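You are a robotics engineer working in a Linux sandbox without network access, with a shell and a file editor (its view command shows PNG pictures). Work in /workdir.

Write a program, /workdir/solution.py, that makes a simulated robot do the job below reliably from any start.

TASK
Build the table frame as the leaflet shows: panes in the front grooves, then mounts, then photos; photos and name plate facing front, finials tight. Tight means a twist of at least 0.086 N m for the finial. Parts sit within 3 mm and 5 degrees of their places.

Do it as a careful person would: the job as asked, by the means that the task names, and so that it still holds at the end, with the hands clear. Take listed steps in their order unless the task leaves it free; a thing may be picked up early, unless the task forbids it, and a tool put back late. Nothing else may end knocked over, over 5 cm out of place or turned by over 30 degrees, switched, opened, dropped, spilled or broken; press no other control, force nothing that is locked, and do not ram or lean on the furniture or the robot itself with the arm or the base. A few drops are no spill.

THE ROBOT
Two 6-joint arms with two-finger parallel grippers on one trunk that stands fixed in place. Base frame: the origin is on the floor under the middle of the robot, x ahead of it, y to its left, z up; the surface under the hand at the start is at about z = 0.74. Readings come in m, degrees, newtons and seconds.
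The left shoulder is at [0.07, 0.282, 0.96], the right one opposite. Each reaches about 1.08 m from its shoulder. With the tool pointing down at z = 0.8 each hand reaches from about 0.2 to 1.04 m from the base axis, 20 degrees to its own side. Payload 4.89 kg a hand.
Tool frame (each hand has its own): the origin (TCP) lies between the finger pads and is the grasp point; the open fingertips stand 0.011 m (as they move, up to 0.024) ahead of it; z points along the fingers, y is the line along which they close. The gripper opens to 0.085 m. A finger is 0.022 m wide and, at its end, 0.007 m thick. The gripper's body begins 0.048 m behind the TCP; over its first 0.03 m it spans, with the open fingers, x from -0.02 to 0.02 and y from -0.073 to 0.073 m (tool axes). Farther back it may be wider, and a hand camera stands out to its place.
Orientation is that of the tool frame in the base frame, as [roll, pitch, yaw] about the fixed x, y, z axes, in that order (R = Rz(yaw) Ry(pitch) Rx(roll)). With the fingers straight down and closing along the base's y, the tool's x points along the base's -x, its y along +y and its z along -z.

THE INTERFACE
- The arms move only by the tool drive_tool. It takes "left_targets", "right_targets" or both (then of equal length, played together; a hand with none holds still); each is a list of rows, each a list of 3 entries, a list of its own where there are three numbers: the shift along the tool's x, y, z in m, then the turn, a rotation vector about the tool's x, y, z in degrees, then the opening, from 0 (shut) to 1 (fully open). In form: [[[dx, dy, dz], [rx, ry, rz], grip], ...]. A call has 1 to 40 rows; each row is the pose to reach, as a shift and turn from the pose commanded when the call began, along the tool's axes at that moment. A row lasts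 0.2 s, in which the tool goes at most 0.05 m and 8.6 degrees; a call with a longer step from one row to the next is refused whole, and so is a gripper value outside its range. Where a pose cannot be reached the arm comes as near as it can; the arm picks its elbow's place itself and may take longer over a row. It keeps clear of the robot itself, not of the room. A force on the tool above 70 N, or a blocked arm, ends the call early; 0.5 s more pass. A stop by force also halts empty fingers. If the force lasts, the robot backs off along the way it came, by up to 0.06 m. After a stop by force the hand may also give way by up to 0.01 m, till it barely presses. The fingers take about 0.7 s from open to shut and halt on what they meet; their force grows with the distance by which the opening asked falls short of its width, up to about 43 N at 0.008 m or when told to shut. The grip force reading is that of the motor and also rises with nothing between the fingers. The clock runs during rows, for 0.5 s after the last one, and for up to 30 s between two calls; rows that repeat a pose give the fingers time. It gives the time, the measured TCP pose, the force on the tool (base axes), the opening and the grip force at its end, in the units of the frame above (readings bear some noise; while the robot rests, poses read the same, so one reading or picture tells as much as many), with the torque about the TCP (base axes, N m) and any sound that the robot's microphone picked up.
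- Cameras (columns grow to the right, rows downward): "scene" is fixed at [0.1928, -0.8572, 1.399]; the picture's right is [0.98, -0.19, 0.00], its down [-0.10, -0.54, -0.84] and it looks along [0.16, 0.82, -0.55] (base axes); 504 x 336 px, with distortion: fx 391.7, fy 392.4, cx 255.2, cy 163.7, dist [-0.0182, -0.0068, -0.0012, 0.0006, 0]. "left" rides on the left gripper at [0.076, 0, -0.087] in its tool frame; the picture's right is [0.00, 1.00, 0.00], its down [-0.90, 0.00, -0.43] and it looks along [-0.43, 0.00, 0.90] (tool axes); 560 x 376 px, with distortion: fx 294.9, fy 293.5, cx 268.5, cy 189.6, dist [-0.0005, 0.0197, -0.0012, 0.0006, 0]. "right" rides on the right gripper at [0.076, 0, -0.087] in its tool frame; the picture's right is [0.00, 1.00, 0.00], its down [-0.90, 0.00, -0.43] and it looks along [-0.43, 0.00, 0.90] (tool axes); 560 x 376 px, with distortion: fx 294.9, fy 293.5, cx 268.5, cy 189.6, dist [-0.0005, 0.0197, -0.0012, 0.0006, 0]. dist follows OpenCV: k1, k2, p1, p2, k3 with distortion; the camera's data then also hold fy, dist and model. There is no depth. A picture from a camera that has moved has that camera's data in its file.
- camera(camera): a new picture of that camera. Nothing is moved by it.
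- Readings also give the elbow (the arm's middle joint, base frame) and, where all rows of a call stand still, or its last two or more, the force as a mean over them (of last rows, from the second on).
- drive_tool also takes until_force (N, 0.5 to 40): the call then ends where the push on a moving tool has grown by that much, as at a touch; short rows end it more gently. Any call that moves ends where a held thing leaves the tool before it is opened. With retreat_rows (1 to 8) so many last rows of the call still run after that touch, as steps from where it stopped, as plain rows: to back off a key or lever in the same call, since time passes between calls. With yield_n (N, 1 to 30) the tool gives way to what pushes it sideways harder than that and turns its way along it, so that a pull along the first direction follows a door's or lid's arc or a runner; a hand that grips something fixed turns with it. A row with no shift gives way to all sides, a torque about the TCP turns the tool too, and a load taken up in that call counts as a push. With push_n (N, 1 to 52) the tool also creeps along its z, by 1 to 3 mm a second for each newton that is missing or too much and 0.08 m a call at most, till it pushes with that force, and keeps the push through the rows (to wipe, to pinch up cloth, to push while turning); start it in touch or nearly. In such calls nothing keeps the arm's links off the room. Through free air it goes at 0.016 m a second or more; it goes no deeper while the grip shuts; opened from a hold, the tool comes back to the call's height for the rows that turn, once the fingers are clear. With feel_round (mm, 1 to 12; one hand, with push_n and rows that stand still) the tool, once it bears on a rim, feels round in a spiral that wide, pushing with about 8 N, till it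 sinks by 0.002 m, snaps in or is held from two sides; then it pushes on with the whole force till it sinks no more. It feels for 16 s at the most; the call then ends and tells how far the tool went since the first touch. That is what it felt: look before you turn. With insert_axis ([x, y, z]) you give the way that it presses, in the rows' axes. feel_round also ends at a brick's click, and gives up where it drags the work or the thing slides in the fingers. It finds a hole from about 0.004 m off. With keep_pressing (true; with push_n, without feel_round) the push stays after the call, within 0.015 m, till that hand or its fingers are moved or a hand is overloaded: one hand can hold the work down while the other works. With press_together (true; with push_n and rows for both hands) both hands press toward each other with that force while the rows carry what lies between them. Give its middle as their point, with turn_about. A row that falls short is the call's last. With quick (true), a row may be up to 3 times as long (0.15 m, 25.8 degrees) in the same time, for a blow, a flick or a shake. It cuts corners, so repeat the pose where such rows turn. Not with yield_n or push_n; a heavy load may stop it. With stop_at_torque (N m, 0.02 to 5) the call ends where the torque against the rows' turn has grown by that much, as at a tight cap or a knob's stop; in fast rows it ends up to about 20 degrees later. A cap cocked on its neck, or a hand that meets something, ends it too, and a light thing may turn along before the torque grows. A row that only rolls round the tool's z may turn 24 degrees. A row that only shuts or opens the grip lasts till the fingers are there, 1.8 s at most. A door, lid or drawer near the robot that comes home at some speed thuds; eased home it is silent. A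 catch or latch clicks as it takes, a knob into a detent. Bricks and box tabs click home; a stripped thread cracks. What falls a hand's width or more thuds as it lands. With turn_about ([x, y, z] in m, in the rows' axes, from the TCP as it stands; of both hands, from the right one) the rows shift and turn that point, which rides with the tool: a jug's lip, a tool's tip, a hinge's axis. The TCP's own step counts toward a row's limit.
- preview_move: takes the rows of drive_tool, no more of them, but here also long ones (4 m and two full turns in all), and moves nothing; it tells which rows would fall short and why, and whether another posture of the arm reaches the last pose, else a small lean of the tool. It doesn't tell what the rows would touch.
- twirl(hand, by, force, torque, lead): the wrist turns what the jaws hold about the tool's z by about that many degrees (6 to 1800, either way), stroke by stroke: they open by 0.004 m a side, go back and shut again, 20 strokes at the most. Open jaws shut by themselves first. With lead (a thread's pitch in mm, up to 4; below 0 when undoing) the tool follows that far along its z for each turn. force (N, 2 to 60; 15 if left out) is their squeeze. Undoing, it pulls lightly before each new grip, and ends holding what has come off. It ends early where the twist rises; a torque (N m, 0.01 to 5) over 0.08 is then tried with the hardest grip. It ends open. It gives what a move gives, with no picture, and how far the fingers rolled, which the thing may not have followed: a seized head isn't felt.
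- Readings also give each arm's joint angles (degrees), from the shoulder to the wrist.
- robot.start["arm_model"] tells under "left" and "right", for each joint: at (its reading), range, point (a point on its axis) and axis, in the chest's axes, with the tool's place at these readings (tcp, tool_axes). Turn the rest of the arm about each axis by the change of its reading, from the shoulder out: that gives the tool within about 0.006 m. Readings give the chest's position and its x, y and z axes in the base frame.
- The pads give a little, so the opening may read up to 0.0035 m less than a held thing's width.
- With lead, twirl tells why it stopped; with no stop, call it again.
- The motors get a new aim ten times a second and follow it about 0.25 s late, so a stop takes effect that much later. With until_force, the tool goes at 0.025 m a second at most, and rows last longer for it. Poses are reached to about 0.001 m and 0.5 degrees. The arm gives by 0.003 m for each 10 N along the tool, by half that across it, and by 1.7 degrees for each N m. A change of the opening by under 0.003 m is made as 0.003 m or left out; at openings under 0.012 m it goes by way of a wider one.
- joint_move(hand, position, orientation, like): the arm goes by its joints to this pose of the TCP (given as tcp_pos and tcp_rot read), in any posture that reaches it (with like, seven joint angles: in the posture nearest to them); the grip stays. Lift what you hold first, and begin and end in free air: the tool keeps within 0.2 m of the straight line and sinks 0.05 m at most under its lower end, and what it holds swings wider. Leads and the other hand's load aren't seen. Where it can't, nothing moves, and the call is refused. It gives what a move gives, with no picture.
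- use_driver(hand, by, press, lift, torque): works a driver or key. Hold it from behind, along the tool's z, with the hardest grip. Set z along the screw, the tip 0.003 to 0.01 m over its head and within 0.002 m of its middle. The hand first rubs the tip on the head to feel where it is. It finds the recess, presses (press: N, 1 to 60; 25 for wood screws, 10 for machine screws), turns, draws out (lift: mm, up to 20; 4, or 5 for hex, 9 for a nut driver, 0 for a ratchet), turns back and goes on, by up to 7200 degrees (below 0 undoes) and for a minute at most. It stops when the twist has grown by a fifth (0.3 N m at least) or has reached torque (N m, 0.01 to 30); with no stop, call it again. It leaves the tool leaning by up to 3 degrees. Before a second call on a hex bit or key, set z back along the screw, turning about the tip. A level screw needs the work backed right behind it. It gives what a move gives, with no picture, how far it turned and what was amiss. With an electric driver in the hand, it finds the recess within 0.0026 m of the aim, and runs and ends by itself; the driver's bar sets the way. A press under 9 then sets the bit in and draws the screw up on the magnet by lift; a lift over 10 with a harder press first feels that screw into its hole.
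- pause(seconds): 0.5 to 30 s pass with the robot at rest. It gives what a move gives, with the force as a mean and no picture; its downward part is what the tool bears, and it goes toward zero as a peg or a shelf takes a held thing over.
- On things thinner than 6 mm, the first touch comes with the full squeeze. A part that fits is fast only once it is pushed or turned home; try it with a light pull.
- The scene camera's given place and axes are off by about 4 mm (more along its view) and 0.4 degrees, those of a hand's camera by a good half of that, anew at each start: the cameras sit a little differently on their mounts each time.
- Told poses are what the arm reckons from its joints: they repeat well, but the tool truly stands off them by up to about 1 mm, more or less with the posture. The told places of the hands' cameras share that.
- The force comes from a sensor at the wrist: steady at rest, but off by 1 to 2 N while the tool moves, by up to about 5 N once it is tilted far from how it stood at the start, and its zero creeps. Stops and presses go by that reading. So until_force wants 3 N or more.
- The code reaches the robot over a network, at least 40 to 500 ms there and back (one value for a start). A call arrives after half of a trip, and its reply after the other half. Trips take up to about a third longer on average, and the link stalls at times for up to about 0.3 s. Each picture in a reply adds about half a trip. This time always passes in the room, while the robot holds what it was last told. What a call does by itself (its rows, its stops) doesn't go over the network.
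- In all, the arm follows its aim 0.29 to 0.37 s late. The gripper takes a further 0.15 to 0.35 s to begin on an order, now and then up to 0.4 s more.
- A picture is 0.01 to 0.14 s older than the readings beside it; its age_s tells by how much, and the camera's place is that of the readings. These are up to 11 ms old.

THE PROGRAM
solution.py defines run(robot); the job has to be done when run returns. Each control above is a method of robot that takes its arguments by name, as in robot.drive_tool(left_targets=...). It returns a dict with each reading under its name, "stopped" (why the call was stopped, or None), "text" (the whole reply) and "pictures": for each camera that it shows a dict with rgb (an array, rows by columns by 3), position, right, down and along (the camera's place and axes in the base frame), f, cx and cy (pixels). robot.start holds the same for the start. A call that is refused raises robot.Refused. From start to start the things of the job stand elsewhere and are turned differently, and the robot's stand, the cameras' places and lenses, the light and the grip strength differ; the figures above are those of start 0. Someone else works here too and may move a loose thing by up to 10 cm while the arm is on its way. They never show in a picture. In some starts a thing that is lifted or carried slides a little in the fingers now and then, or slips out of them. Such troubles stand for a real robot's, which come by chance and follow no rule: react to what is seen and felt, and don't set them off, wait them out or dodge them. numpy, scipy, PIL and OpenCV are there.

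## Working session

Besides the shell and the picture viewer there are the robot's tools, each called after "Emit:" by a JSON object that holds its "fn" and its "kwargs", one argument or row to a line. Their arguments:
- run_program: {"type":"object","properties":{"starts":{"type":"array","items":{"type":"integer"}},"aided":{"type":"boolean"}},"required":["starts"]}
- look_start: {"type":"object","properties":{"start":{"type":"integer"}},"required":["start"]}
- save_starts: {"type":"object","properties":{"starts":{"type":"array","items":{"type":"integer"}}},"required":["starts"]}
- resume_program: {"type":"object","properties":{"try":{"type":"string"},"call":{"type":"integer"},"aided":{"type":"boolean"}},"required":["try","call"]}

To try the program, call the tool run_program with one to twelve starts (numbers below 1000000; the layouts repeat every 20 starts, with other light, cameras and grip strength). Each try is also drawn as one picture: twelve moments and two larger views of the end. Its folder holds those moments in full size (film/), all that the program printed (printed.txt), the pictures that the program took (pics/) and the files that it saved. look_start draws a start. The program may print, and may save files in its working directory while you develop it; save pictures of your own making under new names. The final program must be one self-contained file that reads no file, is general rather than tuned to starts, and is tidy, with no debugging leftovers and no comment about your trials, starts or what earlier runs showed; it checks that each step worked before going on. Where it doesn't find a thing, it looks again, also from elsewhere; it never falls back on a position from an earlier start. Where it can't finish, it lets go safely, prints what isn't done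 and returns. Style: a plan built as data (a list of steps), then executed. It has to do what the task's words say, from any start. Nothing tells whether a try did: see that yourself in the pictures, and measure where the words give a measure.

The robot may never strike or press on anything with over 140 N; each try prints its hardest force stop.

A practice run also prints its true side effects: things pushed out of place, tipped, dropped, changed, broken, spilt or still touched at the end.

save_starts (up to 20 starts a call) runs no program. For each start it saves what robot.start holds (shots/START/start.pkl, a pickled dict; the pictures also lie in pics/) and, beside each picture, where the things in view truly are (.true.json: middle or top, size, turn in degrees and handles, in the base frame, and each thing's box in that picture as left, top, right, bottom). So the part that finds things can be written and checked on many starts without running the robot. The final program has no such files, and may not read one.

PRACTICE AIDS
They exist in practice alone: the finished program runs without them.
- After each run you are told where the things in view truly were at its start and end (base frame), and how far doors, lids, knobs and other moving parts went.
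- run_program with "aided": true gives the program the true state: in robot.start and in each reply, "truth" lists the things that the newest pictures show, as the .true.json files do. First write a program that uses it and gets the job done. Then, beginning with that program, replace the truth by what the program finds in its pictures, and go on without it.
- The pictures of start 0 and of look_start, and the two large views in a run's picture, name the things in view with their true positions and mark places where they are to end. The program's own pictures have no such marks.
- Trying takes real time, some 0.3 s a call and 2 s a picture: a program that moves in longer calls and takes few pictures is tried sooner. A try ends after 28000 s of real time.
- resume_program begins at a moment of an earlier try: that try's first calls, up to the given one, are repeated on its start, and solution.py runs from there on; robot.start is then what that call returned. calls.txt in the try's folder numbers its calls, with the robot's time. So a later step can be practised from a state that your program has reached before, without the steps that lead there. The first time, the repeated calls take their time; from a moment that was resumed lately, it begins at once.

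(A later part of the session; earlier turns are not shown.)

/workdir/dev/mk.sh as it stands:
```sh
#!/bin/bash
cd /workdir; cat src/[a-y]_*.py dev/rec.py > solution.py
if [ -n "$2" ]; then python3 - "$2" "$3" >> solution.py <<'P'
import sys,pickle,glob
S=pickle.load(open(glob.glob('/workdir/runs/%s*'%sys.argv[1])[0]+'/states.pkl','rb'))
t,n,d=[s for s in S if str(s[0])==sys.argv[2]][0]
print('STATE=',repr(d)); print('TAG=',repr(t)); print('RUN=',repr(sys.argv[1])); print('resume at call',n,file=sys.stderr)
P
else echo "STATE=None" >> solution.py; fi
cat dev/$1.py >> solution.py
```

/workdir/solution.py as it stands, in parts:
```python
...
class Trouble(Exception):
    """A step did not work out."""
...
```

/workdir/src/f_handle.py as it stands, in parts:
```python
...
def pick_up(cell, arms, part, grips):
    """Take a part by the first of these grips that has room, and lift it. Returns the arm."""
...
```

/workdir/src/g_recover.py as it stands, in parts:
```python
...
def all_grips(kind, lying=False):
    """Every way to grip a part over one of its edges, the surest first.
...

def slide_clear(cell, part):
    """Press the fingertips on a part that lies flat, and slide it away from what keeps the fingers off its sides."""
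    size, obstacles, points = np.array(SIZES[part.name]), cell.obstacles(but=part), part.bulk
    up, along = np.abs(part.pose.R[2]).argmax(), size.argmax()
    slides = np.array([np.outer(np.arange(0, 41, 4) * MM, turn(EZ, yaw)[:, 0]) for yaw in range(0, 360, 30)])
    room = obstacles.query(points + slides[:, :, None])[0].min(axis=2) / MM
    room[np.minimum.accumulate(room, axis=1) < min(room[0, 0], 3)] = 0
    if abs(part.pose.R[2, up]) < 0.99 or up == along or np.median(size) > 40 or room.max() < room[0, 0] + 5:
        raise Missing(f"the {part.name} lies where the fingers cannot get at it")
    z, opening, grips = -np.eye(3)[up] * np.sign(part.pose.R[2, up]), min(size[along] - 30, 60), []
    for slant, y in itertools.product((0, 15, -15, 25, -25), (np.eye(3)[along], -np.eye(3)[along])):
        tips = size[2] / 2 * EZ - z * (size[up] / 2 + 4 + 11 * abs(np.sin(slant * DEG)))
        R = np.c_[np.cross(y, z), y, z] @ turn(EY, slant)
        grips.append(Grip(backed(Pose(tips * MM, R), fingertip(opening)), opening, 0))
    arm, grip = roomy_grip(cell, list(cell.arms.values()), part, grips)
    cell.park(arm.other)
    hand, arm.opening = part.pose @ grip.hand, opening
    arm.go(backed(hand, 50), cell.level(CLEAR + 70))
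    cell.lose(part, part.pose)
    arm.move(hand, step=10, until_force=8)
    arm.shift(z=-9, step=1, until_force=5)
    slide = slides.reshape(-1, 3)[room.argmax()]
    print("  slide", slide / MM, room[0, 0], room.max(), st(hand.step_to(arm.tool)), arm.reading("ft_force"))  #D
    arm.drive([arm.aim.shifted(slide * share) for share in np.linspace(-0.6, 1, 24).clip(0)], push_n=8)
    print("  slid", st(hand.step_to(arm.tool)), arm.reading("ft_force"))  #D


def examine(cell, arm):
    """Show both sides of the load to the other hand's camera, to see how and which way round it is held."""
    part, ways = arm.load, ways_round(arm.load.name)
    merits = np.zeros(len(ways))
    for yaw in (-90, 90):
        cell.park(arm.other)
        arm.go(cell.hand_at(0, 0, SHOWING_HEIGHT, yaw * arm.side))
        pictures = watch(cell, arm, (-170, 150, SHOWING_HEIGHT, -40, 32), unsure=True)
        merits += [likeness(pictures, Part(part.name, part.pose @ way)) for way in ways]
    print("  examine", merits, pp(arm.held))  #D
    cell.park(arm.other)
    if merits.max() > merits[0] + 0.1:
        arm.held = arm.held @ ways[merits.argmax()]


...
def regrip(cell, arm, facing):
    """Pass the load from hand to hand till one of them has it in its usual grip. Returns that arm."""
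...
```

```bash
cd /workdir; cat src/f_handle.py src/h_steps.py src/y_plan.py src/z_run.py
```

```text
# ---------------------------------------------------------------- taking parts

Grip = namedtuple("Grip", "hand opening width")
Grip.__doc__ = """The hand's pose in a part's axes, how far it opens for it and how wide the part is there (mm)."""


def usual_grip(kind, arm, facing=0):
    """The grip in which a part is built in; facing is the yaw of its seat."""
    R = pointing(-90 * arm.side - facing)
    if kind.endswith("post"):
        return Grip(Pose(mm(0, 0, POST_HEIGHT - 8), R), 38, POST_DEPTH)
    if kind == "rail":
        return Grip(Pose(mm(0, 0, 2 + fingertip(RAIL_WIDTH)), R), 36, RAIL_WIDTH)
    if kind == "finial":
        return Grip(Pose(mm(0, 0, 6 - FINIAL_WAIST + fingertip(FINIAL_WIDTH)), R), 34, FINIAL_WIDTH)
    if kind == "name plate":
        return Grip(backed(Pose(mm(0, 0, 16), pointing(0, 22)), fingertip(PLATE_WIDTH)), FULL_OPENING, PLATE_WIDTH)
    depth = 24 if kind.endswith("photo") else 17
    return Grip(Pose(mm(0, 0, SHEET_HEIGHT + fingertip(3) - depth), R), 20, SIZES[kind][0])


def alike(kind):
    """The ways round in which a part is the same."""
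    return ways_round(kind)[:{"mount": 4, "pane": 4, "rail": 4, "double post": 2}.get(kind, 1)]


def usual_grips(kind, arm, facing, ways):
    """The usual grip for each of these ways round, and those near it that will do as well."""
    usual, shifts = usual_grip(kind, arm, facing), [Pose()]
    if kind == "rail":
        shifts = [Pose(mm(0, y, 25 * np.sin(lean * DEG)), turn(EY, -lean)) for lean in (0, 4, 8) for y in (0, 15, -15)]
    return [usual._replace(hand=way @ shift @ usual.hand) for shift in shifts for way in ways]


def inspect(cell, arm, part):
    """Look at a loose part closely from two sides, since it may have been moved."""
    cell.park(arm.other)
    arm.opening = FULL_OPENING
    x, y, _ = cell.offset(part.pose)
    top = cell.offset(Pose(part.pose(part.shape.points).max(axis=0)))[2]
    pictures = []
    for back, yaw in ((30, -45), (0, -90)):
        hand = cell.hand_at(min(x - back, -110) if top < 20 else x - back, y, top + 75, yaw * arm.side)
        arm.go(hand, 0 if pictures else cell.level(CLEAR + 30))
        pictures.append(arm.look())
    before = part.pose  #D
    if part.name == "finial":
        share, seen = settle_finial(pictures, cell.at(x, y, MAT).p)
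        part.pose = seen.pose
    else:
        share = refine(part, pictures, cell.frame, yaw=2 if part.name == "rail" else 6)
    print("  inspect", part.name, round(share, 2), cell.offset(part.pose), st(before.step_to(part.pose)))  #D
    if share < 0.45:
        cell.loose = [other for other in cell.loose if other.name != part.name]
        raise Trouble(f"the {part.name} is no longer where it was")
    part.home = part.pose


def roomy_grip(cell, arms, part, grips, enough=3.0):
    """The first of the grips, and the arm for it, with enough room (mm) on the way in; else the roomiest."""
    obstacles = cell.obstacles(but=part if part.name == "finial" else None)
    floor = min(cell.level(MAT), part.bulk[:, 2].min()) - 2 * MM
    most, best = 0.5, None
    for grip, arm in itertools.product(grips, arms):
        hand, room = part.pose @ grip.hand, enough
        if hand.R[2, 2] > -0.45 or any(hand.near(failed, 8, 12) for failed in cell.failed_grips):
            continue
        for back, up in ((0, 0), (12, 0), (25, 0), (50, 0), (50, 30), (50, 60), (50, 100)):
            room = min(room, arm.room(backed(hand, back).shifted(mm(0, 0, up)), grip.opening, obstacles, floor))
            if room <= most:
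                break
        else:
            most, best = room, (arm, grip)
            if room == enough:
                break
    if not best:
        raise Missing(f"the {part.name} lies where the fingers cannot get at it")
    print("  room", round(most, 1), best[0].name, pp(best[1].hand), best[1][1:], (part.pose @ best[1].hand).R[:, 2])  #D
    return best


def take(cell, arm, part, grip, height=0.0):
    """Come in along the fingers and grip the part; it then lies square between the pads."""
    hand, arm.opening = part.pose @ grip.hand, grip.opening
    arm.go(backed(hand, 50), height)
    stopped = arm.move(hand, step=10, until_force=8)
    if stopped and not arm.tool.near(hand, 3, 3):
        raise Trouble(f"the fingers met something on the way to the {part.name}")
    arm.grip(0)
    print("  take", part.name, round(arm.width, 1), st(hand.step_to(arm.tool)), arm.reading("ft_force"), arm.reading("grip_force"))  #D
    arm.least_width = 0.4 * grip.width
    if arm.width < max(grip.width - 3.5, arm.least_width):
        raise Trouble(f"the fingers did not get hold of the {part.name}")
    held, pads = arm.tool.inverse() @ part.pose, Pose(mm(0, 0, fingertip(grip.width) - 8))
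    across = held.R[:, np.abs(held.R[1]).argmax()]
    held = pads @ Pose(R=swing(across * np.sign(across[1]), EY)) @ pads.inverse() @ held
    arm.load, arm.drift = part, Pose()
    arm.held = held.shifted(-EY * held(mm(0, 0, SIZES[part.name][2] / 2))[1])
    cell.loose = [other for other in cell.loose if other is not part]


def pick_up(cell, arms, part, grips):
    """Take a part by the first of these grips that has room, and lift it. Returns the arm."""
    arm, grip = roomy_grip(cell, arms, part, grips)
    cell.park(arm.other)
    hand = part.pose @ grip.hand
    try:
        take(cell, arm, part, grip, cell.level(CLEAR + 70) if part.astray else 0)
    except Trouble:
        cell.failed_grips += [hand] if part.astray else []
        cell.lose(part, part.pose)
        raise
    if part.astray:
        arm.look(); cell.robot.camera(camera="scene"); print("  gripped", REC.n)  #D
        arm.shift(z=80, step=5, until_force=25)
        arm.look(); print("  lifted", REC.n, arm.width, arm.reading("ft_force"), st(hand.step_to(arm.tool)))  #D
    else:
        arm.move(backed(arm.aim, 60) if part.name == "rail" else arm.aim.shifted(mm(0, 0, 40)), step=10)
    return arm


def fetch(cell, kind, seat):
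    """Get a part of this kind into a hand, in its usual grip. Returns the arm."""
    facing = 180 * (seat.R[:, 0] @ cell.base.pose.R[:, 0] < 0)
    for arm in cell.arms.values():
        if arm.load:
            return regrip(cell, arm, facing)
    part = cell.nearest(kind, seat)
    arm = cell.arm_for(part.pose)
    if not part.astray:
        inspect(cell, arm, part)
        with contextlib.suppress(Missing):
            return pick_up(cell, [arm], part, usual_grips(kind, arm, facing, [Pose()]))
    part.astray = True
    for hand in (arm, arm.other):
        with contextlib.suppress(Missing):
            return regrip(cell, pick_up(cell, [hand], part, usual_grips(kind, hand, facing, alike(kind))), facing)
    with contextlib.suppress(Missing):
        return regrip(cell, pick_up(cell, [arm, arm.other], part, all_grips(kind, lying=True)), facing)
    slide_clear(cell, part)
    raise Trouble(f"the {kind} had to be slid clear first")


# ---------------------------------------------------------------- putting parts in

Fitting = namedtuple("Fitting", "above entry span play")
Fitting.__doc__ = """How a part goes in (mm): it is watched at the height above and engages at the height entry;
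it does so up to span either side of its middle, and has to be steady within play along x and y."""
NUDGES = [(0, 0), (0, 0), (0.5, 0), (-0.5, 0), (0, 0.8), (0, -0.8), (1, 0), (-1, 0), (0, 0), (0, 0)]


def carry(cell, arm, pose):
    """Bring the load to this pose, passing over everything."""
    lowest = arm.load_pose(arm.load.shape.points)[:, 2].min()
    clear = 25 if arm.load.name == "name plate" else CLEAR
    arm.go(arm.hand_for(pose), arm.tool.p[2] + cell.level(clear) - lowest)


def both_views(cell, arm, viewpoint):
    """Pictures of both hands, set right by the edges of the frame."""
    arm.other.opening = FULL_OPENING
    pictures = [arm.look(), cell.view(arm.other, *viewpoint)]
    slacks = {picture.slack: spread(0.7, 0.08) for picture in pictures}
    fit(pictures, cell.frame, slacks, [arm.load] if arm.load else [], reaches=(2, 1.2, 0.9))
    return pictures


def viewpoint_for(cell, arm, kind, seat):
    """From where the other hand's camera watches a part go into its seat."""
    special = {"rail": (-190, 200, 290, -45, 35), "name plate": (-120, 270, 150, -70, 35)}
    return special.get(kind, (-170, cell.offset(seat)[1] * arm.other.side + 150, 278, -40, 32))


def watch(cell, arm, viewpoint, unsure=False):
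    """Measure with both cameras how the load sits in the hand; it may have slid along the pads."""
    part = arm.load
    part.pose = arm.load_pose
    pictures = both_views(cell, arm, viewpoint)
    arm.drift = pictures[0].drift
    part.pose = arm.load_pose
    if unsure:
        search(part, pictures, arm.held.own_steps(grid(x=(20, 2), z=(20, 2), pitch=(24, 1.5))), cell.frame, blur=1.6)
    own = np.abs(arm.held.R.T)
    freedom = np.concatenate([own @ mm(1, 0.3, 1), own @ (0.15, 0.4, 0.15) * DEG * (3 if unsure else 1)])
    in_hand = (arm.drift @ arm.tool).inverse() @ part.pose
    slides = in_hand.own_steps(grid(x=(8, 1), z=(10, 1), pitch=(6, 0.5)))
    lengthways = [(grid(y=(110, 1)), 0.03)] if part.name == "rail" else []
    share = settle(part, pictures, freedom, cell.frame, [(grid(z=(12, 0.5)), 0.02), (slides, 0.08), *lengthways])
    print("  watch", round(share, 2), st(arm.load_pose.step_to(part.pose)), round(arm.width, 1), REC.n)  #D
    if share < 0.42:
        raise Trouble(f"the {part.name} cannot be made out in the hand")
    arm.held = (arm.drift @ arm.tool).inverse() @ part.pose
    return pictures


def steady(arm, goal, fitting):
    """Bring the load over the goal. The arm's steps are coarser than the play, so it tries till one fits."""
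    target = arm.hand_for(goal)
    stopped = arm.move(target, step=4, until_force=4)
    for count in range(10):
        error = goal.step_to(arm.load_pose)
        skew = abs(error[5]) * fitting.span
        if stopped or (np.abs(error[:2]) / MM + (skew, 0) < fitting.play).all():
            break
        target = target.shifted(-0.7 * goal.R @ (error[:3] * (1, 1, 0)))
        wiggle = turn(EZ, 1.5 * (-1) ** count * (skew > 0.6 * fitting.play[0]))
        arm.drive([target @ Pose(mm(0, 0, -6), wiggle)] * 2 + [target.shifted(mm(0, 0, 3)), target, target])
    print("  steady", count, bool(stopped), st(goal.step_to(arm.load_pose)))  #D
    return stopped


def feel_in(cell, arm, seat, fitting):
    """Lower the load from above its seat till it has engaged; where it misses, measure anew."""
    carry(cell, arm, seat @ Pose(mm(0, 0, fitting.above)))
    for nudge in NUDGES:
        watch(cell, arm, viewpoint_for(cell, arm, arm.load.name, seat))
        arm.move(arm.hand_for(seat @ Pose(mm(*nudge, fitting.above))))
        stopped = (steady(arm, seat @ Pose(mm(*nudge, fitting.entry + 3)), fitting)
                   or arm.shift(z=-3 - min(7, fitting.entry - 2), step=1, until_force=4))
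        print("  probe", nudge, bool(stopped), st(seat.step_to(arm.load_pose)), arm.reading("ft_force"))  #D
        if not stopped:
            return
        arm.shift(z=fitting.above - height_over(arm, seat), step=5)
    raise Trouble(f"the {arm.load.name} does not go in")


def height_over(arm, seat):
    return seat.step_to(arm.load_pose)[2] / MM


def lower(arm, seat, height=0.0, force=None):
    """Go on down to this height over the seat; with a force, till the load bears on its seat."""
    arm.shift(z=height + 2 * bool(force) - height_over(arm, seat), step=5, until_force=8)
    if force:
        arm.shift(z=-5 - force / 2, step=1, until_force=force)
    short = height_over(arm, seat) - height
    print("  lower", st(seat.step_to(arm.load_pose)), arm.reading("ft_force"))  #D
    if short > 7:
        raise Trouble(f"the {arm.load.name} sticks {short:.0f} mm short of its place")


def release(cell, arm, opening, distance=60):
    """Let go and draw back. The part counts as fallen till it has been seen in its place."""
    part = arm.load
    cell.lose(part, arm.load_pose)
    arm.grip(opening)
    arm.move(backed(arm.aim, distance), step=15)
    return part


def confirm(cell, arm, part, seat):
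    """See that the part sits at its seat."""
    arm.grip(FULL_OPENING)
    pictures = both_views(cell, arm, viewpoint_for(cell, arm, part.name, seat))
    part.pose = seat
    share = settle(part, pictures, spread(1, [0.5, 0.5, 1.5]), cell.frame, [(grid(z=(24, 0.5)), 0.05)])
    print("  confirm", part.name, round(share, 2), st(seat.step_to(part.pose)), REC.n, cell.readings["clock"])  #D
    if share < 0.5 or not part.pose.near(seat, 2.5, 4):
        raise Trouble(f"the {part.name} does not sit right")
    cell.fallen.remove(part)
    return part


# ---------------------------------------------------------------- the steps

TIGHT = 0.12


def post_tops(cell):
    posts = {place: part for (kind, place), part in cell.built.items() if kind.endswith("post")}
    return np.array([cell.offset(posts[place].pose @ Pose(mm(0, 0, POST_HEIGHT))) for place in sorted(posts)])


def seat_for(cell, kind, place):
    """Where a part belongs. Parts that go on the posts follow these as they were seen to stand."""
    if kind.endswith("post"):
        return cell.at(0, POST_Y[place], 0, 180 if place == len(POST_Y) - 1 else 0)
    if kind == "name plate":
        return cell.at(SLOT_X, 0, -SLOT_DEPTH)
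    tops = post_tops(cell)
    if kind == "finial":
        return cell.at(*tops[place] + (0, 0, RAIL_HEIGHT + FINIAL_WAIST))
    if kind == "rail":
        slope, x = np.polyfit(tops[:, 1], tops[:, 0], 1)
        return cell.at(x, tops[:, 1].mean(), POST_HEIGHT, -np.arctan(slope) / DEG)
    (x, y, _), (dx, dy, _) = tops[place:place + 2].mean(axis=0), tops[place] - tops[place + 1]
    groove = {"pane": -1, "mount": 0}.get(kind, 1)
    return cell.at(x + groove * GROOVE_PITCH, y, 0, -np.arctan2(dx, dy) / DEG)


def set_post(cell, kind, seat):
    arm = fetch(cell, kind, seat)
    feel_in(cell, arm, seat, Fitting(TENON + 12, TENON, 6, (0.45, 0.45)))
    lower(arm, seat, force=15)
    return confirm(cell, arm, release(cell, arm, 38), seat)


def slide_sheet(cell, kind, seat):
    """A sheet with a neighbour behind it is let go just above that one, and slides down the rest."""
    arm = fetch(cell, kind, seat)
    feel_in(cell, arm, seat, Fitting(POST_HEIGHT + STUD + 12, POST_HEIGHT, SHEET_WIDTH / 2, (0.45, 0.6)))
    if kind.endswith("photo"):
        lower(arm, seat, force=5)
    else:
        tips = arm.held.inverse()(mm((-11, 0, fingertip(3)), (11, 0, fingertip(3))))[:, 2].min() / MM
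        lower(arm, seat, height=SHEET_HEIGHT - tips + 1.5)
    return confirm(cell, arm, release(cell, arm, 14), seat)


def lay_rail(cell, kind, seat):
    arm = fetch(cell, kind, seat)
    feel_in(cell, arm, seat, Fitting(STUD + 12, STUD, POST_Y[0], (0.7, 0.5)))
    lower(arm, seat, force=10)
    return confirm(cell, arm, release(cell, arm, 36), seat)


def set_plate(cell, kind, seat):
    """The slot is too close to the frame for fingers on the plate's faces, so they hold its ends."""
    arm = fetch(cell, kind, seat)
    feel_in(cell, arm, seat, Fitting(SLOT_DEPTH + 12, SLOT_DEPTH, PLATE_WIDTH / 2, (0.5, 0.4)))
    lower(arm, seat, force=6)
    return confirm(cell, arm, release(cell, arm, FULL_OPENING), seat)


def fetch_finial(cell, seat):
    """Get a finial into a hand from straight above; one that lies is stood on its foot first. Returns the arm."""
    for arm in cell.arms.values():
        if arm.load:
            return arm
    finial = cell.nearest("finial", seat)
    for _ in range(4):
        arm = cell.arm_for(finial.pose)
        if not finial.astray:
            inspect(cell, arm, finial)
        if finial.pose.tilt < 20:
            finial.pose, usual = Pose(finial.pose.p), usual_grip("finial", arm)
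            grips = [usual._replace(hand=Pose(R=turn(EZ, yaw * arm.side)) @ usual.hand) for yaw in (0, 20, -20, 45, 70, 90)]
            with contextlib.suppress(Missing):
                pick_up(cell, [arm], finial, grips)
                arm.held = Pose(arm.held.p, usual.hand.R.T)
                return arm
        stand_up(cell, finial)
    raise Trouble("the finial does not stay on its foot")


def screw_finial(cell, kind, seat):
    """Set the finial on the end of its stud and twirl it down till the twist has risen."""
    thread = STUD - RAIL_HEIGHT
    fitting = Fitting(thread + 12, thread, 0, (0.5, 0.5))
    started = [part for part in cell.loose if np.linalg.norm((part.pose.p - seat.p)[:2]) < 3 * MM]
    if started:
        arm, finial = cell.arm_for(seat), started[0]
        cell.park(arm.other)
        finial.pose = Pose([*seat.p[:2], finial.pose.p[2]], seat.R)
        take(cell, arm, finial, usual_grip(kind, arm))
    else:
        arm = fetch_finial(cell, seat)
        carry(cell, arm, seat @ Pose(mm(0, 0, fitting.above)))
        watch(cell, arm, viewpoint_for(cell, arm, kind, seat))
        cell.park(arm.other)
        steady(arm, seat @ Pose(mm(0, 0, thread + 3)), fitting)
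        arm.shift(z=-12, step=1, until_force=4)
        print("  on stud", st(seat.step_to(arm.load_pose)))  #D
    finial, centred = arm.load, arm.tool
    cell.lose(finial, arm.load_pose)
    arm.opening = FINIAL_WIDTH + 9
    for _ in range(4):
        reply = arm.call("twirl", hand=arm.name, by=900, lead=1.0, torque=TIGHT)
        print("  twirl", st(centred.step_to(arm.tool)), reply["stopped"])  #D
        arm.aim = arm.tool
        if reply["stopped"]:
            break
        arm.move(Pose([*centred.p[:2], arm.tool.p[2]], centred.R))
    if "torque" not in (reply["stopped"] or ""):
        raise Trouble("the finial does not come tight")
    arm.move(backed(arm.aim, 60), step=15)
    return confirm(cell, arm, finial, seat)


# ---------------------------------------------------------------- the plan

Step = namedtuple("Step", "action kind place")

PLAN = [
    Step(set_post, "double post", 2), Step(set_post, "end post", 3),
    Step(set_post, "double post", 1), Step(set_post, "end post", 0),
    Step(slide_sheet, "hill photo", 0), Step(slide_sheet, "boat photo", 1), Step(slide_sheet, "sunset photo", 2),
    *(Step(slide_sheet, "mount", bay) for bay in range(3)),
    *(Step(slide_sheet, "pane", bay) for bay in range(3)),
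    Step(lay_rail, "rail", 0),
    *(Step(screw_finial, "finial", place) for place in (1, 0, 2, 3)),
    Step(set_plate, "name plate", 0),
]
ATTEMPTS = 12


def perform(cell, step):
    """Do one step. After a mishap the hands stand back, what has fallen is found, and the step is tried anew."""
    seat, tries_with_load = seat_for(cell, step.kind, step.place), 0
    for attempt in range(ATTEMPTS):
        try:
            if attempt:
                stand_back(cell)
            if tries_with_load >= 3:
                put_down(cell)
            while cell.fallen:
                part = cell.fallen[0]
                found = cell.seek(part, seat)
                cell.fallen.remove(part)
                if found and step.kind != "finial" and part.pose.near(seat, 2.5, 4):
                    cell.loose.remove(part)
                    return part, seat
            return step.action(cell, step.kind, seat), seat
        except (Trouble, cell.robot.Refused) as trouble:
            print(f"{step.kind} {step.place + 1}: {trouble}")
            tries_with_load = tries_with_load + 1 if any(arm.load for arm in cell.arms.values()) else 0
    raise Missing(f"the {step.kind} could not be fitted in {ATTEMPTS} attempts")


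def build(cell):
    for step in PLAN:
        if (step.kind, step.place) not in cell.built:
            print("STEP", step.kind, step.place, REC.n)  #D
            part, seat = perform(cell, step)
            part.pose = Pose([*part.pose.p[:2], seat.p[2]], seat.R)
            cell.built[step.kind, step.place] = part
            cell.failed_grips.clear()
            snapshot(cell, PLAN.index(step))  #D


def run(robot):
    cell = Cell(robot)
    try:
        cell.survey()
        build(cell)
    except (Trouble, Missing, robot.Refused) as trouble:
        print(f"Stopping: {trouble}")
    for tidy_up in (stand_back, put_down) if cell.base else ():
        with contextlib.suppress(Trouble, robot.Refused):
            tidy_up(cell)
    undone = [f"{step.kind} {step.place + 1}" for step in PLAN if (step.kind, step.place) not in cell.built]
    print("Not done: " + ", ".join(undone) if undone else "The frame is built.")
```

```bash
cd /workdir; cp -r src dev/src_v3; cat dev/ed.py; python3 - <<'P'
import re
s=open('src/g_recover.py').read()
a=s.index('def slide_clear'); b=s.index('def examine')
open('src/g_recover.py','w').write(s[:a]+s[b:])
s=open('src/f_handle.py').read()
old='''    with contextlib.suppress(Missing):
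        return regrip(cell, pick_up(cell, [arm, arm.other], part, all_grips(kind, lying=True)), facing)
    slide_clear(cell, part)
    raise Trouble(f"the {kind} had to be slid clear first")
'''
new='''    return regrip(cell, pick_up(cell, [arm, arm.other], part, all_grips(kind, lying=True)), facing)
'''
assert old in s
open('src/f_handle.py','w').write(s.replace(old,new))
P
cat dev/rec.py; dev/mk.sh e10; python3 -m py_compile solution.py; df -h /workdir | tail -1; du -sh runs
```

```text
def sub(f,a,b):
    s=open('/workdir/src/'+f).read(); assert s.count(a)==1,(f,a,s.count(a)); open('/workdir/src/'+f,'w').write(s.replace(a,b))


import pickle as _pk, time as _tm, base64 as _b64
class Rec:
    def __init__(s, r):
        global REC
        REC=s; s.r=r; s.start=r.start; s.Refused=r.Refused; s.log=[('start',{},s.strip(r.start))]; s.t0=_tm.time(); s.n=0; s.fits=[]; s.states=[]
    def strip(s,o):
        o=dict(o); o['pictures']={c:{k:v for k,v in p.items() if k!='rgb'} for c,p in o.get('pictures',{}).items()}; return o
    def __getattr__(s,name):
        f=getattr(s.r,name)
        def g(**kw):
            o=f(**kw); s.n+=1
            s.log.append((name,kw,s.strip(o)))
            if name not in('camera','preview_move') and (VERBOSE or (o.get('stopped') and 'as much as was asked' not in o['text']) or 'sound' in o['text'] or 'heard' in o['text']):
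                h=kw.get('hand') or ('left' if 'left_targets' in kw else 'right')
                extra=[l for l in o['text'].split('\n') if not l.startswith(('left','right','chest','clock','truth','done'))]
                print('     #%d %s %s t=%.0f'%(s.n,name[:5],h[0],o['clock']),np.round(np.array(o[h+'_tcp_pos'])*1000,1),o[h+'_tcp_rot'],'F',o[h+'_ft_force'],'w',o[h+'_gripper_width'],' | '.join(l for l in extra if not l.startswith(('hardest press','stops so far','strokes'))).replace('; the commanded pose is now the measured one','')[:300])
            return o
        return g
    def save(s):
        _pk.dump(s.log,open('log.pkl','wb')); _pk.dump(s.fits,open('fits.pkl','wb')); _pk.dump(s.states,open('states.pkl','wb'))
VERBOSE=False
import builtins as _bi
_DBG=open('dbg.txt','w')
def print(*a):
    _bi.print(*a,file=_DBG,flush=True)
np.set_printoptions(precision=2, suppress=True, linewidth=200)
np.set_printoptions(legacy='1.25') if np.__version__[0]=='2' else 0
def st(s): return np.concatenate([s[:3]*1000,s[3:]/DEG])
def pp(P): return np.concatenate([P.p*1000,rotvec(P.R)/DEG])
_look=Arm.look
def _look2(self):
    p=_look(self); p.call=REC.n; return p
Arm.look=_look2
_fit=fit
def fit(pictures,bodies,free,*a,**k):
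    r=_fit(pictures,bodies,free,*a,**k)
    REC.fits.append((REC.n,[(p.call,p.pose.p,p.pose.R) for p in pictures if p.told.p[2]<5],[(b.name,b.pose.p,b.pose.R,r[b]) for b in bodies if b.name!='pads']))
    return r
def _P(P): return (P.p.tolist(),P.R.tolist())
def _B(b): return (b.name,_P(b.pose),_P(b.home),b.astray)
def _U(t):
    b=Part(t[0],Pose(*t[1])); b.home=Pose(*t[2]); b.astray=t[3]; return b
def snapshot(cell,tag):
    REC.states.append((tag,REC.n,dict(base=_P(cell.base.pose),loose=[_B(b) for b in cell.loose],fallen=[_B(b) for b in cell.fallen],built={tuple(k):_B(b) for k,b in cell.built.items()},
        fixtures=[(b.shape.blocks.tolist(),_P(b.pose)) for b in cell.fixtures],
        arms={s:(_P(a.mount.pose),_P(a.aim),a.opening,a.load and (_B(a.load),_P(a.held),a.least_width)) for s,a in cell.arms.items()})))
    REC.save()
def old_first(cell,run):
    import glob,os
    f='/workdir/runs/'+run; log=_pk.load(open(f+'/log.pkl','rb')); n=_pk.load(open(f+'/states.pkl','rb'))[0][1]
    files=[x for x in sorted(glob.glob(f+'/pics/*.png'),key=lambda x:int(os.path.basename(x).split('_')[0])) if not os.path.basename(x).startswith('000')]
    out=[]
    for i,x in zip([i for i,l in enumerate(log) if l[0]=='camera'],files):
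        if i>n: break
        h=log[i][1]['camera']; data=dict(log[i][2]['pictures'][h]); data['rgb']=cv2.imread(x)[:,:,::-1]
        keep=cell.readings,cell.robot; cell.readings=log[i-1][2]
        class R: camera=staticmethod(lambda camera:{'pictures':{h:data}})
        cell.robot=R; out.append(cell.arms[1 if h=='left' else -1].look()); cell.readings,cell.robot=keep
    return out[1:]
def restore(cell,d):
    cell.base=Body('base',base_shape(),Pose(*d['base'])); cell.loose=[_U(t) for t in d['loose']]; cell.fallen=[_U(t) for t in d['fallen']]; cell.built={k:_U(t) for k,t in d['built'].items()}
    cell.fixtures=[]
    for blocks,P in d['fixtures']:
        sh=Shape(); sh.blocks=np.array(blocks); cell.fixtures.append(Body('fixture',sh,Pose(*P)))
    for s,(m,aim,o,load) in d['arms'].items():
        a=cell.arms[s]; a.mount.pose=Pose(*m); a.aim=Pose(*aim); a.opening=o
        if load: a.load=_U(load[0]); a.held=Pose(*load[1]); a.least_width=load[2]
    if cell.fixtures: cell.fixtures[0].shape=jig_shape()
    if globals().get('RUN'): cell.first_pictures=old_first(cell,RUN)
_seek=Cell.seek
def _seek2(self,part,seat=None):
    snapshot(self,'seek%d'%REC.n); return _seek(self,part,seat)
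Cell.seek=_seek2
/dev/vda        252G  3.3G   78G   5% /
1.9G	runs
```

Emit:
{"fn": "run_program", "kwargs": {
  "starts": [120,121,122,123,124,125,126,127]
}}

```text
start 120: the program ran to its end; ended at 1762 s after 607 calls; force stops 0; side effects: none; picture: runs/018_start120/film.png
truly, at the start (base frame, m): end post middle [0.317, 0.2, 0.835], turned -90.0 degrees; double grooved post middle [0.417, 0.2, 0.835], turned -90.0 degrees; double grooved post middle [0.417, -0.3, 0.835], turned -90.0 degrees; end post middle [0.317, -0.3, 0.835], turned -90.0 degrees; small window mount middle [0.562, 0.315, 0.815], turned -90.0 degrees; hill photo middle [0.417, -0.422, 0.815], turned -90.0 degrees; small pane middle [0.387, 0.315, 0.815], turned -90.0 degrees; small window mount middle [0.562, 0.195, 0.815], turned -90.0 degrees; boat photo middle [0.532, -0.408, 0.815], turned -90.0 degrees; small pane middle [0.472, 0.315, 0.815], turned -90.0 degrees; small window mount middle [0.562, -0.29, 0.815], turned -90.0 degrees; sunset photo middle [0.302, -0.408, 0.815], turned -90.0 degrees; top rail middle [0.359, -0.05, 0.758], turned -90.0 degrees; name plate middle [0.299, -0.05, 0.767], turned -90.0 degrees; finial middle [0.299, 0.09, 0.765], turned -90.0 degrees; finial middle [0.299, 0.03, 0.765], turned -90.0 degrees
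truly, at the end (base frame, m): end post middle [0.463, 0.102, 0.845], turned -91.0 degrees; double grooved post middle [0.462, 0.001, 0.845], turned -91.0 degrees; double grooved post middle [0.462, -0.101, 0.845], turned -92.0 degrees; end post middle [0.462, -0.202, 0.845], turned 88.0 degrees; small pane middle [0.455, -0.151, 0.845], turned -90.0 degrees; small window mount middle [0.462, -0.152, 0.845], turned -89.0 degrees; hill photo middle [0.469, 0.052, 0.845], turned -90.0 degrees; small pane middle [0.455, -0.05, 0.845], turned -90.0 degrees; small window mount middle [0.462, 0.052, 0.845], turned -90.0 degrees; boat photo middle [0.469, -0.05, 0.845], turned -90.0 degrees; small pane middle [0.456, 0.052, 0.845], turned -90.0 degrees; small window mount middle [0.462, -0.05, 0.845], turned -90.0 degrees; sunset photo middle [0.469, -0.152, 0.845], turned -89.0 degrees; top rail middle [0.463, -0.05, 0.916], turned -90.0 degrees; name plate middle [0.436, -0.05, 0.788], turned -90.0 degrees; finial middle [0.463, 0.102, 0.935], turned -54.0 degrees

start 121: the program ran to its end; ended at 1985 s after 780 calls; force stops 0; side effects: none; picture: runs/018_start121/film.png
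truly, at the start (base frame, m): end post middle [0.317, 0.2, 0.835], turned -90.0 degrees; double grooved post middle [0.417, 0.2, 0.835], turned -90.0 degrees; double grooved post middle [0.417, -0.3, 0.835], turned -90.0 degrees; end post middle [0.317, -0.3, 0.835], turned -90.0 degrees; small pane middle [0.302, 0.315, 0.815], turned -90.0 degrees; small window mount middle [0.562, 0.315, 0.815], turned -90.0 degrees; hill photo middle [0.417, -0.422, 0.815], turned -90.0 degrees; small pane middle [0.387, 0.315, 0.815], turned -90.0 degrees; small window mount middle [0.562, 0.195, 0.815], turned -90.0 degrees; boat photo middle [0.532, -0.408, 0.815], turned -90.0 degrees; small pane middle [0.472, 0.315, 0.815], turned -90.0 degrees; small window mount middle [0.562, -0.29, 0.815], turned -90.0 degrees; sunset photo middle [0.302, -0.408, 0.815], turned -90.0 degrees; top rail middle [0.359, -0.05, 0.758], turned -90.0 degrees; name plate middle [0.299, -0.05, 0.767], turned -90.0 degrees; finial middle [0.287, 0.128, 0.762], turned 1.0 degrees
truly, at the end (base frame, m): end post middle [0.462, 0.102, 0.845], turned -93.0 degrees; double grooved post middle [0.462, 0.001, 0.845], turned -91.0 degrees; double grooved post middle [0.463, -0.101, 0.845], turned -90.0 degrees; end post middle [0.462, -0.202, 0.845], turned 90.0 degrees; small pane middle [0.455, -0.152, 0.845], turned -90.0 degrees; small window mount middle [0.463, -0.151, 0.845], turned -90.0 degrees; hill photo middle [0.469, 0.052, 0.845], turned -90.0 degrees; small pane middle [0.455, -0.05, 0.845], turned -89.0 degrees; small window mount middle [0.462, 0.052, 0.845], turned -90.0 degrees; boat photo middle [0.469, -0.051, 0.845], turned -89.0 degrees; small pane middle [0.456, 0.052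, 0.845], turned -90.0 degrees; small window mount middle [0.462, -0.05, 0.845], turned -89.0 degrees; sunset photo middle [0.469, -0.152, 0.845], turned -90.0 degrees; top rail middle [0.463, -0.051, 0.916], turned -90.0 degrees; name plate middle [0.299, -0.05, 0.767], turned -90.0 degrees; finial middle [0.462, 0.102, 0.935], turned 125.0 degrees

start 122: the program ran to its end; ended at 1973 s after 747 calls; force stops 0; side effects: none; picture: runs/018_start122/film.png
truly, at the start (base frame, m): end post middle [0.317, 0.15, 0.835], turned -90.0 degrees; double grooved post middle [0.417, 0.15, 0.835], turned -90.0 degrees; double grooved post middle [0.417, -0.35, 0.835], turned -90.0 degrees; end post middle [0.317, -0.35, 0.835], turned -90.0 degrees; small pane middle [0.302, 0.265, 0.815], turned -90.0 degrees; small window mount middle [0.562, 0.265, 0.815], turned -90.0 degrees; hill photo middle [0.417, -0.472, 0.815], turned -90.0 degrees; small pane middle [0.387, 0.265, 0.815], turned -90.0 degrees; small window mount middle [0.562, 0.145, 0.815], turned -90.0 degrees; boat photo middle [0.532, -0.458, 0.815], turned -90.0 degrees; small pane middle [0.472, 0.265, 0.815], turned -90.0 degrees; small window mount middle [0.562, -0.34, 0.815], turned -90.0 degrees; sunset photo middle [0.302, -0.458, 0.815], turned -90.0 degrees; top rail middle [0.359, -0.1, 0.758], turned -90.0 degrees; name plate middle [0.299, -0.1, 0.767], turned -90.0 degrees; finial middle [0.299, 0.04, 0.765], turned -90.0 degrees
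truly, at the end (base frame, m): end post middle [0.462, 0.052, 0.845], turned -90.0 degrees; double grooved post middle [0.462, -0.049, 0.845], turned -91.0 degrees; double grooved post middle [0.462, -0.15, 0.845], turned -92.0 degrees; end post middle [0.462, -0.252, 0.845], turned 89.0 degrees; small pane middle [0.456, -0.2, 0.845], turned -90.0 degrees; small window mount middle [0.463, -0.201, 0.845], turned -90.0 degrees; hill photo middle [0.469, 0.001, 0.845], turned -90.0 degrees; small pane middle [0.456, -0.1, 0.845], turned -90.0 degrees; small window mount middle [0.462, 0.001, 0.845], turned -90.0 degrees; boat photo middle [0.469, -0.101, 0.845], turned -90.0 degrees; small pane middle [0.455, 0.001, 0.845], turned -90.0 degrees; small window mount middle [0.462, -0.099, 0.845], turned -89.0 degrees; sunset photo middle [0.469, -0.201, 0.846], turned -90.0 degrees; top rail middle [0.462, -0.1, 0.916], turned -90.0 degrees; name plate middle [0.434, -0.1, 0.788], turned -90.0 degrees; finial middle [0.462, 0.052, 0.935], turned -53.0 degrees

start 123: the program ran to its end; ended at 1836 s after 621 calls; force stops 0; side effects: none; picture: runs/018_start123/film.png
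truly, at the start (base frame, m): end post middle [0.317, 0.2, 0.835], turned -90.0 degrees; double grooved post middle [0.417, 0.2, 0.835], turned -90.0 degrees; double grooved post middle [0.417, -0.3, 0.835], turned -90.0 degrees; end post middle [0.317, -0.3, 0.835], turned -90.0 degrees; small window mount middle [0.562, 0.315, 0.815], turned -90.0 degrees; hill photo middle [0.417, -0.422, 0.815], turned -90.0 degrees; small pane middle [0.387, 0.315, 0.815], turned -90.0 degrees; small window mount middle [0.562, 0.195, 0.815], turned -90.0 degrees; boat photo middle [0.532, -0.408, 0.815], turned -90.0 degrees; small pane middle [0.472, 0.315, 0.815], turned -90.0 degrees; small window mount middle [0.562, -0.29, 0.815], turned -90.0 degrees; sunset photo middle [0.302, -0.408, 0.815], turned -90.0 degrees; top rail middle [0.359, -0.05, 0.758], turned -90.0 degrees; name plate middle [0.299, -0.05, 0.767], turned -90.0 degrees; finial middle [0.299, 0.09, 0.765], turned -90.0 degrees; finial middle [0.299, 0.03, 0.765], turned -90.0 degrees
truly, at the end (base frame, m): end post middle [0.463, 0.102, 0.845], turned -92.0 degrees; double grooved post middle [0.462, 0.001, 0.845], turned -91.0 degrees; double grooved post middle [0.463, -0.101, 0.845], turned -90.0 degrees; end post middle [0.462, -0.202, 0.845], turned 88.0 degrees; small pane middle [0.456, -0.152, 0.845], turned -90.0 degrees; small window mount middle [0.462, -0.152, 0.845], turned -90.0 degrees; hill photo middle [0.469, 0.051, 0.845], turned -90.0 degrees; small pane middle [0.456, -0.051, 0.845], turned -89.0 degrees; small window mount middle [0.463, 0.051, 0.845], turned -90.0 degrees; boat photo middle [0.469, -0.05, 0.845], turned -89.0 degrees; small pane middle [0.456, 0.052,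 0.845], turned -90.0 degrees; small window mount middle [0.462, -0.049, 0.845], turned -89.0 degrees; sunset photo middle [0.469, -0.152, 0.845], turned -90.0 degrees; top rail middle [0.462, -0.051, 0.916], turned -90.0 degrees; name plate middle [0.435, -0.051, 0.788], turned -90.0 degrees; finial middle [0.463, 0.102, 0.935], turned -59.0 degrees

start 124: the program ran to its end; ended at 1968 s after 805 calls; force stops 0; side effects: none; picture: runs/018_start124/film.png
truly, at the start (base frame, m): end post middle [0.317, 0.2, 0.835], turned -90.0 degrees; double grooved post middle [0.417, 0.2, 0.835], turned -90.0 degrees; double grooved post middle [0.417, -0.3, 0.835], turned -90.0 degrees; end post middle [0.317, -0.3, 0.835], turned -90.0 degrees; small pane middle [0.302, 0.315, 0.815], turned -90.0 degrees; small window mount middle [0.562, 0.315, 0.815], turned -90.0 degrees; hill photo middle [0.417, -0.422, 0.815], turned -90.0 degrees; small pane middle [0.387, 0.315, 0.815], turned -90.0 degrees; small window mount middle [0.562, 0.195, 0.815], turned -90.0 degrees; boat photo middle [0.532, -0.408, 0.815], turned -90.0 degrees; small pane middle [0.472, 0.315, 0.815], turned -90.0 degrees; small window mount middle [0.562, -0.29, 0.815], turned -90.0 degrees; sunset photo middle [0.302, -0.408, 0.815], turned -90.0 degrees; top rail middle [0.385, -0.013, 0.758], turned 94.0 degrees; name plate middle [0.299, -0.05, 0.767], turned -90.0 degrees; finial middle [0.304, 0.153, 0.762], turned 112.0 degrees
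truly, at the end (base frame, m): end post middle [0.463, 0.102, 0.845], turned -90.0 degrees; double grooved post middle [0.463, 0.001, 0.845], turned -92.0 degrees; double grooved post middle [0.463, -0.1, 0.845], turned -90.0 degrees; end post middle [0.463, -0.202, 0.845], turned 90.0 degrees; small pane middle [0.456, -0.151, 0.845], turned -90.0 degrees; small window mount middle [0.463, -0.15, 0.845], turned -90.0 degrees; hill photo middle [0.469, 0.051, 0.846], turned -90.0 degrees; small pane middle [0.456, -0.051, 0.845], turned -89.0 degrees; small window mount middle [0.463, 0.051, 0.845], turned -90.0 degrees; boat photo middle [0.469, -0.05, 0.846], turned -89.0 degrees; small pane middle [0.456, 0.051, 0.845], turned -90.0 degrees; small window mount middle [0.463, -0.049, 0.846], turned -89.0 degrees; sunset photo middle [0.469, -0.152, 0.845], turned -90.0 degrees; top rail middle [0.463, -0.051, 0.916], turned 91.0 degrees; name plate middle [0.299, -0.05, 0.767], turned -90.0 degrees; finial middle [0.411, 0.012, 0.762], turned -9.0 degrees

start 125: the program ran to its end; ended at 1736 s after 556 calls; force stops 0; side effects: none; picture: runs/018_start125/film.png
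truly, at the start (base frame, m): end post middle [0.317, 0.2, 0.835], turned -90.0 degrees; double grooved post middle [0.417, 0.2, 0.835], turned -90.0 degrees; double grooved post middle [0.417, -0.3, 0.835], turned -90.0 degrees; end post middle [0.317, -0.3, 0.835], turned -90.0 degrees; small pane middle [0.302, 0.315, 0.815], turned -90.0 degrees; small window mount middle [0.562, 0.315, 0.815], turned -90.0 degrees; hill photo middle [0.417, -0.422, 0.815], turned -90.0 degrees; small pane middle [0.387, 0.315, 0.815], turned -90.0 degrees; small window mount middle [0.562, 0.195, 0.815], turned -90.0 degrees; boat photo middle [0.532, -0.408, 0.815], turned -90.0 degrees; small pane middle [0.472, 0.315, 0.815], turned -90.0 degrees; small window mount middle [0.562, -0.29, 0.815], turned -90.0 degrees; sunset photo middle [0.302, -0.408, 0.815], turned -90.0 degrees; top rail middle [0.363, -0.022, 0.758], turned -92.0 degrees; name plate middle [0.299, -0.05, 0.767], turned -90.0 degrees; finial middle [0.314, 0.117, 0.762], turned 114.0 degrees
truly, at the end (base frame, m): end post middle [0.462, 0.102, 0.845], turned -92.0 degrees; double grooved post middle [0.462, 0.001, 0.845], turned -92.0 degrees; double grooved post middle [0.461, -0.1, 0.845], turned -88.0 degrees; end post middle [0.462, -0.202, 0.845], turned 88.0 degrees; small pane middle [0.455, -0.15, 0.846], turned -90.0 degrees; small window mount middle [0.462, -0.152, 0.846], turned -90.0 degrees; hill photo middle [0.468, 0.052, 0.845], turned -90.0 degrees; small pane middle [0.454, -0.05, 0.845], turned -91.0 degrees; small window mount middle [0.462, 0.052, 0.845], turned -90.0 degrees; boat photo middle [0.468, -0.049, 0.846], turned -91.0 degrees; small pane middle [0.456, 0.052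, 0.845], turned -90.0 degrees; small window mount middle [0.462, -0.049, 0.846], turned -91.0 degrees; sunset photo middle [0.469, -0.151, 0.846], turned -90.0 degrees; top rail middle [0.462, -0.05, 0.916], turned -90.0 degrees; name plate middle [0.434, -0.05, 0.788], turned -90.0 degrees; finial middle [0.462, 0.102, 0.935], turned 94.0 degrees

start 126: the program ran to its end; ended at 1940 s after 573 calls; force stops 0; side effects: none; picture: runs/018_start126/film.png
truly, at the start (base frame, m): end post middle [0.317, 0.2, 0.835], turned -90.0 degrees; double grooved post middle [0.417, 0.2, 0.835], turned -90.0 degrees; double grooved post middle [0.417, -0.3, 0.835], turned -90.0 degrees; end post middle [0.317, -0.3, 0.835], turned -90.0 degrees; small window mount middle [0.562, 0.315, 0.815], turned -90.0 degrees; hill photo middle [0.417, -0.422, 0.815], turned -90.0 degrees; small pane middle [0.387, 0.315, 0.815], turned -90.0 degrees; small window mount middle [0.562, 0.195, 0.815], turned -90.0 degrees; boat photo middle [0.532, -0.408, 0.815], turned -90.0 degrees; small pane middle [0.472, 0.315, 0.815], turned -90.0 degrees; small window mount middle [0.562, -0.29, 0.815], turned -90.0 degrees; sunset photo middle [0.302, -0.408, 0.815], turned -90.0 degrees; top rail middle [0.359, -0.05, 0.758], turned -90.0 degrees; name plate middle [0.299, -0.05, 0.767], turned -90.0 degrees; finial middle [0.299, 0.09, 0.765], turned -90.0 degrees; finial middle [0.299, 0.03, 0.765], turned -90.0 degrees
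truly, at the end (base frame, m): end post middle [0.463, 0.102, 0.845], turned -92.0 degrees; double grooved post middle [0.462, 0.001, 0.845], turned -92.0 degrees; double grooved post middle [0.462, -0.101, 0.845], turned -90.0 degrees; end post middle [0.462, -0.202, 0.845], turned 90.0 degrees; small pane middle [0.455, -0.152, 0.846], turned -90.0 degrees; small window mount middle [0.462, -0.152, 0.846], turned -90.0 degrees; hill photo middle [0.469, 0.052, 0.845], turned -90.0 degrees; small pane middle [0.456, -0.05, 0.845], turned -90.0 degrees; small window mount middle [0.463, 0.052, 0.845], turned -90.0 degrees; boat photo middle [0.469, -0.051, 0.845], turned -90.0 degrees; small pane middle [0.456, 0.052, 0.845], turned -90.0 degrees; small window mount middle [0.462, -0.05, 0.845], turned -90.0 degrees; sunset photo middle [0.469, -0.152, 0.846], turned -90.0 degrees; top rail middle [0.462, -0.051, 0.916], turned -90.0 degrees; name plate middle [0.434, -0.05, 0.788], turned -90.0 degrees; finial middle [0.463, 0.102, 0.935], turned -65.0 degrees

start 127: the program ran to its end; ended at 622 s after 296 calls; force stops 0; side effects: none; picture: runs/018_start127/film.png
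truly, at the start (base frame, m): end post middle [0.317, 0.2, 0.835], turned -90.0 degrees; double grooved post middle [0.417, 0.2, 0.835], turned -90.0 degrees; double grooved post middle [0.417, -0.3, 0.835], turned -90.0 degrees; end post middle [0.317, -0.3, 0.835], turned -90.0 degrees; small pane middle [0.302, 0.315, 0.815], turned -90.0 degrees; small window mount middle [0.562, 0.315, 0.815], turned -90.0 degrees; hill photo middle [0.417, -0.422, 0.815], turned -90.0 degrees; small pane middle [0.387, 0.315, 0.815], turned -90.0 degrees; small window mount middle [0.562, 0.195, 0.815], turned -90.0 degrees; boat photo middle [0.532, -0.408, 0.815], turned -90.0 degrees; small pane middle [0.472, 0.315, 0.815], turned -90.0 degrees; small window mount middle [0.562, -0.29, 0.815], turned -90.0 degrees; sunset photo middle [0.302, -0.408, 0.815], turned -90.0 degrees; top rail middle [0.367, -0.09, 0.758], turned 93.0 degrees; name plate middle [0.299, -0.05, 0.767], turned -90.0 degrees; finial middle [0.304, 0.139, 0.762], turned -144.0 degrees
truly, at the end (base frame, m): end post middle [0.462, 0.102, 0.845], turned -90.0 degrees; double grooved post middle [0.462, 0.0, 0.845], turned -90.0 degrees; double grooved post middle [0.462, -0.101, 0.845], turned -89.0 degrees; end post middle [0.462, -0.202, 0.845], turned 90.0 degrees; small pane middle [0.302, 0.315, 0.815], turned -90.0 degrees; small window mount middle [0.562, 0.315, 0.815], turned -90.0 degrees; hill photo middle [0.469, 0.051, 0.845], turned -90.0 degrees; small pane middle [0.387, 0.315, 0.815], turned -90.0 degrees; small window mount middle [0.462, 0.052, 0.845], turned -90.0 degrees; boat photo middle [0.469, -0.051, 0.845], turned -90.0 degrees; small pane middle [0.472, 0.315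, 0.815], turned -90.0 degrees; small window mount middle [0.479, -0.329, 0.753], turned -3.0 degrees; sunset photo middle [0.469, -0.151, 0.845], turned -90.0 degrees; top rail middle [0.367, -0.09, 0.758], turned 93.0 degrees; name plate middle [0.299, -0.05, 0.767], turned -90.0 degrees; finial middle [0.304, 0.139, 0.762], turned -144.0 degrees
```

```bash
cd /workdir; for s in 120 121 122 123 124 125 126 127; do echo "== $s"; grep -nE "UNDONE|Stopping|^[a-z ]+ [0-9]: " runs/018_start$s/dbg.txt; done
```

```text
== 120
199:name plate 1: the name plate does not sit right
203:UNDONE []
== 121
181:finial 4: the finial slipped out of the fingers
187:finial 4: the finial is no longer where it was
190:finial 4: the finial is no longer where it was
196:finial 4: the finial cannot be made out in the hand
198:finial 4: the finial cannot be made out in the hand
200:finial 4: the finial cannot be made out in the hand
205:finial 4: the finial is no longer where it was
208:finial 4: the finial is no longer where it was
211:finial 4: the finial is no longer where it was
214:finial 4: the finial is no longer where it was
217:finial 4: the finial is no longer where it was
220:finial 4: the finial is no longer where it was
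221:Stopping: the finial could not be fitted in 12 attempts
233:UNDONE ['finial 4', 'name plate 1']
== 122
55:double post 2: the double post does not go in
130:mount 3: the mount slipped out of the fingers
174:rail 1: the rail slipped out of the fingers
243:UNDONE []
== 123
220:UNDONE []
== 124
116:pane 3: the pane slipped out of the fingers
157:finial 1: the fingers met something on the way to the finial
163:finial 1: the fingers met something on the way to the finial
169:finial 1: the fingers met something on the way to the finial
175:finial 1: the fingers met something on the way to the finial
184:finial 1: the finial slipped out of the fingers
192:finial 1: the fingers did not get hold of the finial
199:finial 1: the fingers did not get hold of the finial
206:finial 1: the fingers did not get hold of the finial
213:finial 1: the fingers did not get hold of the finial
221:finial 1: the fingers did not get hold of the finial
228:finial 1: the fingers did not get hold of the finial
236:finial 1: the fingers did not get hold of the finial
237:Stopping: the finial could not be fitted in 12 attempts
249:UNDONE ['finial 1', 'finial 3', 'finial 4', 'name plate 1']
== 125
194:UNDONE []
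== 126
165:finial 3: the finial does not sit right
196:UNDONE []
== 127
80:mount 2: the mount slipped out of the fingers
85:Stopping: the mount lies where the fingers cannot get at it
108:UNDONE ['mount 2', 'mount 3', 'pane 1', 'pane 2', 'pane 3', 'rail 1', 'finial 2', 'finial 1', 'finial 3', 'finial 4', 'name plate 1']
```

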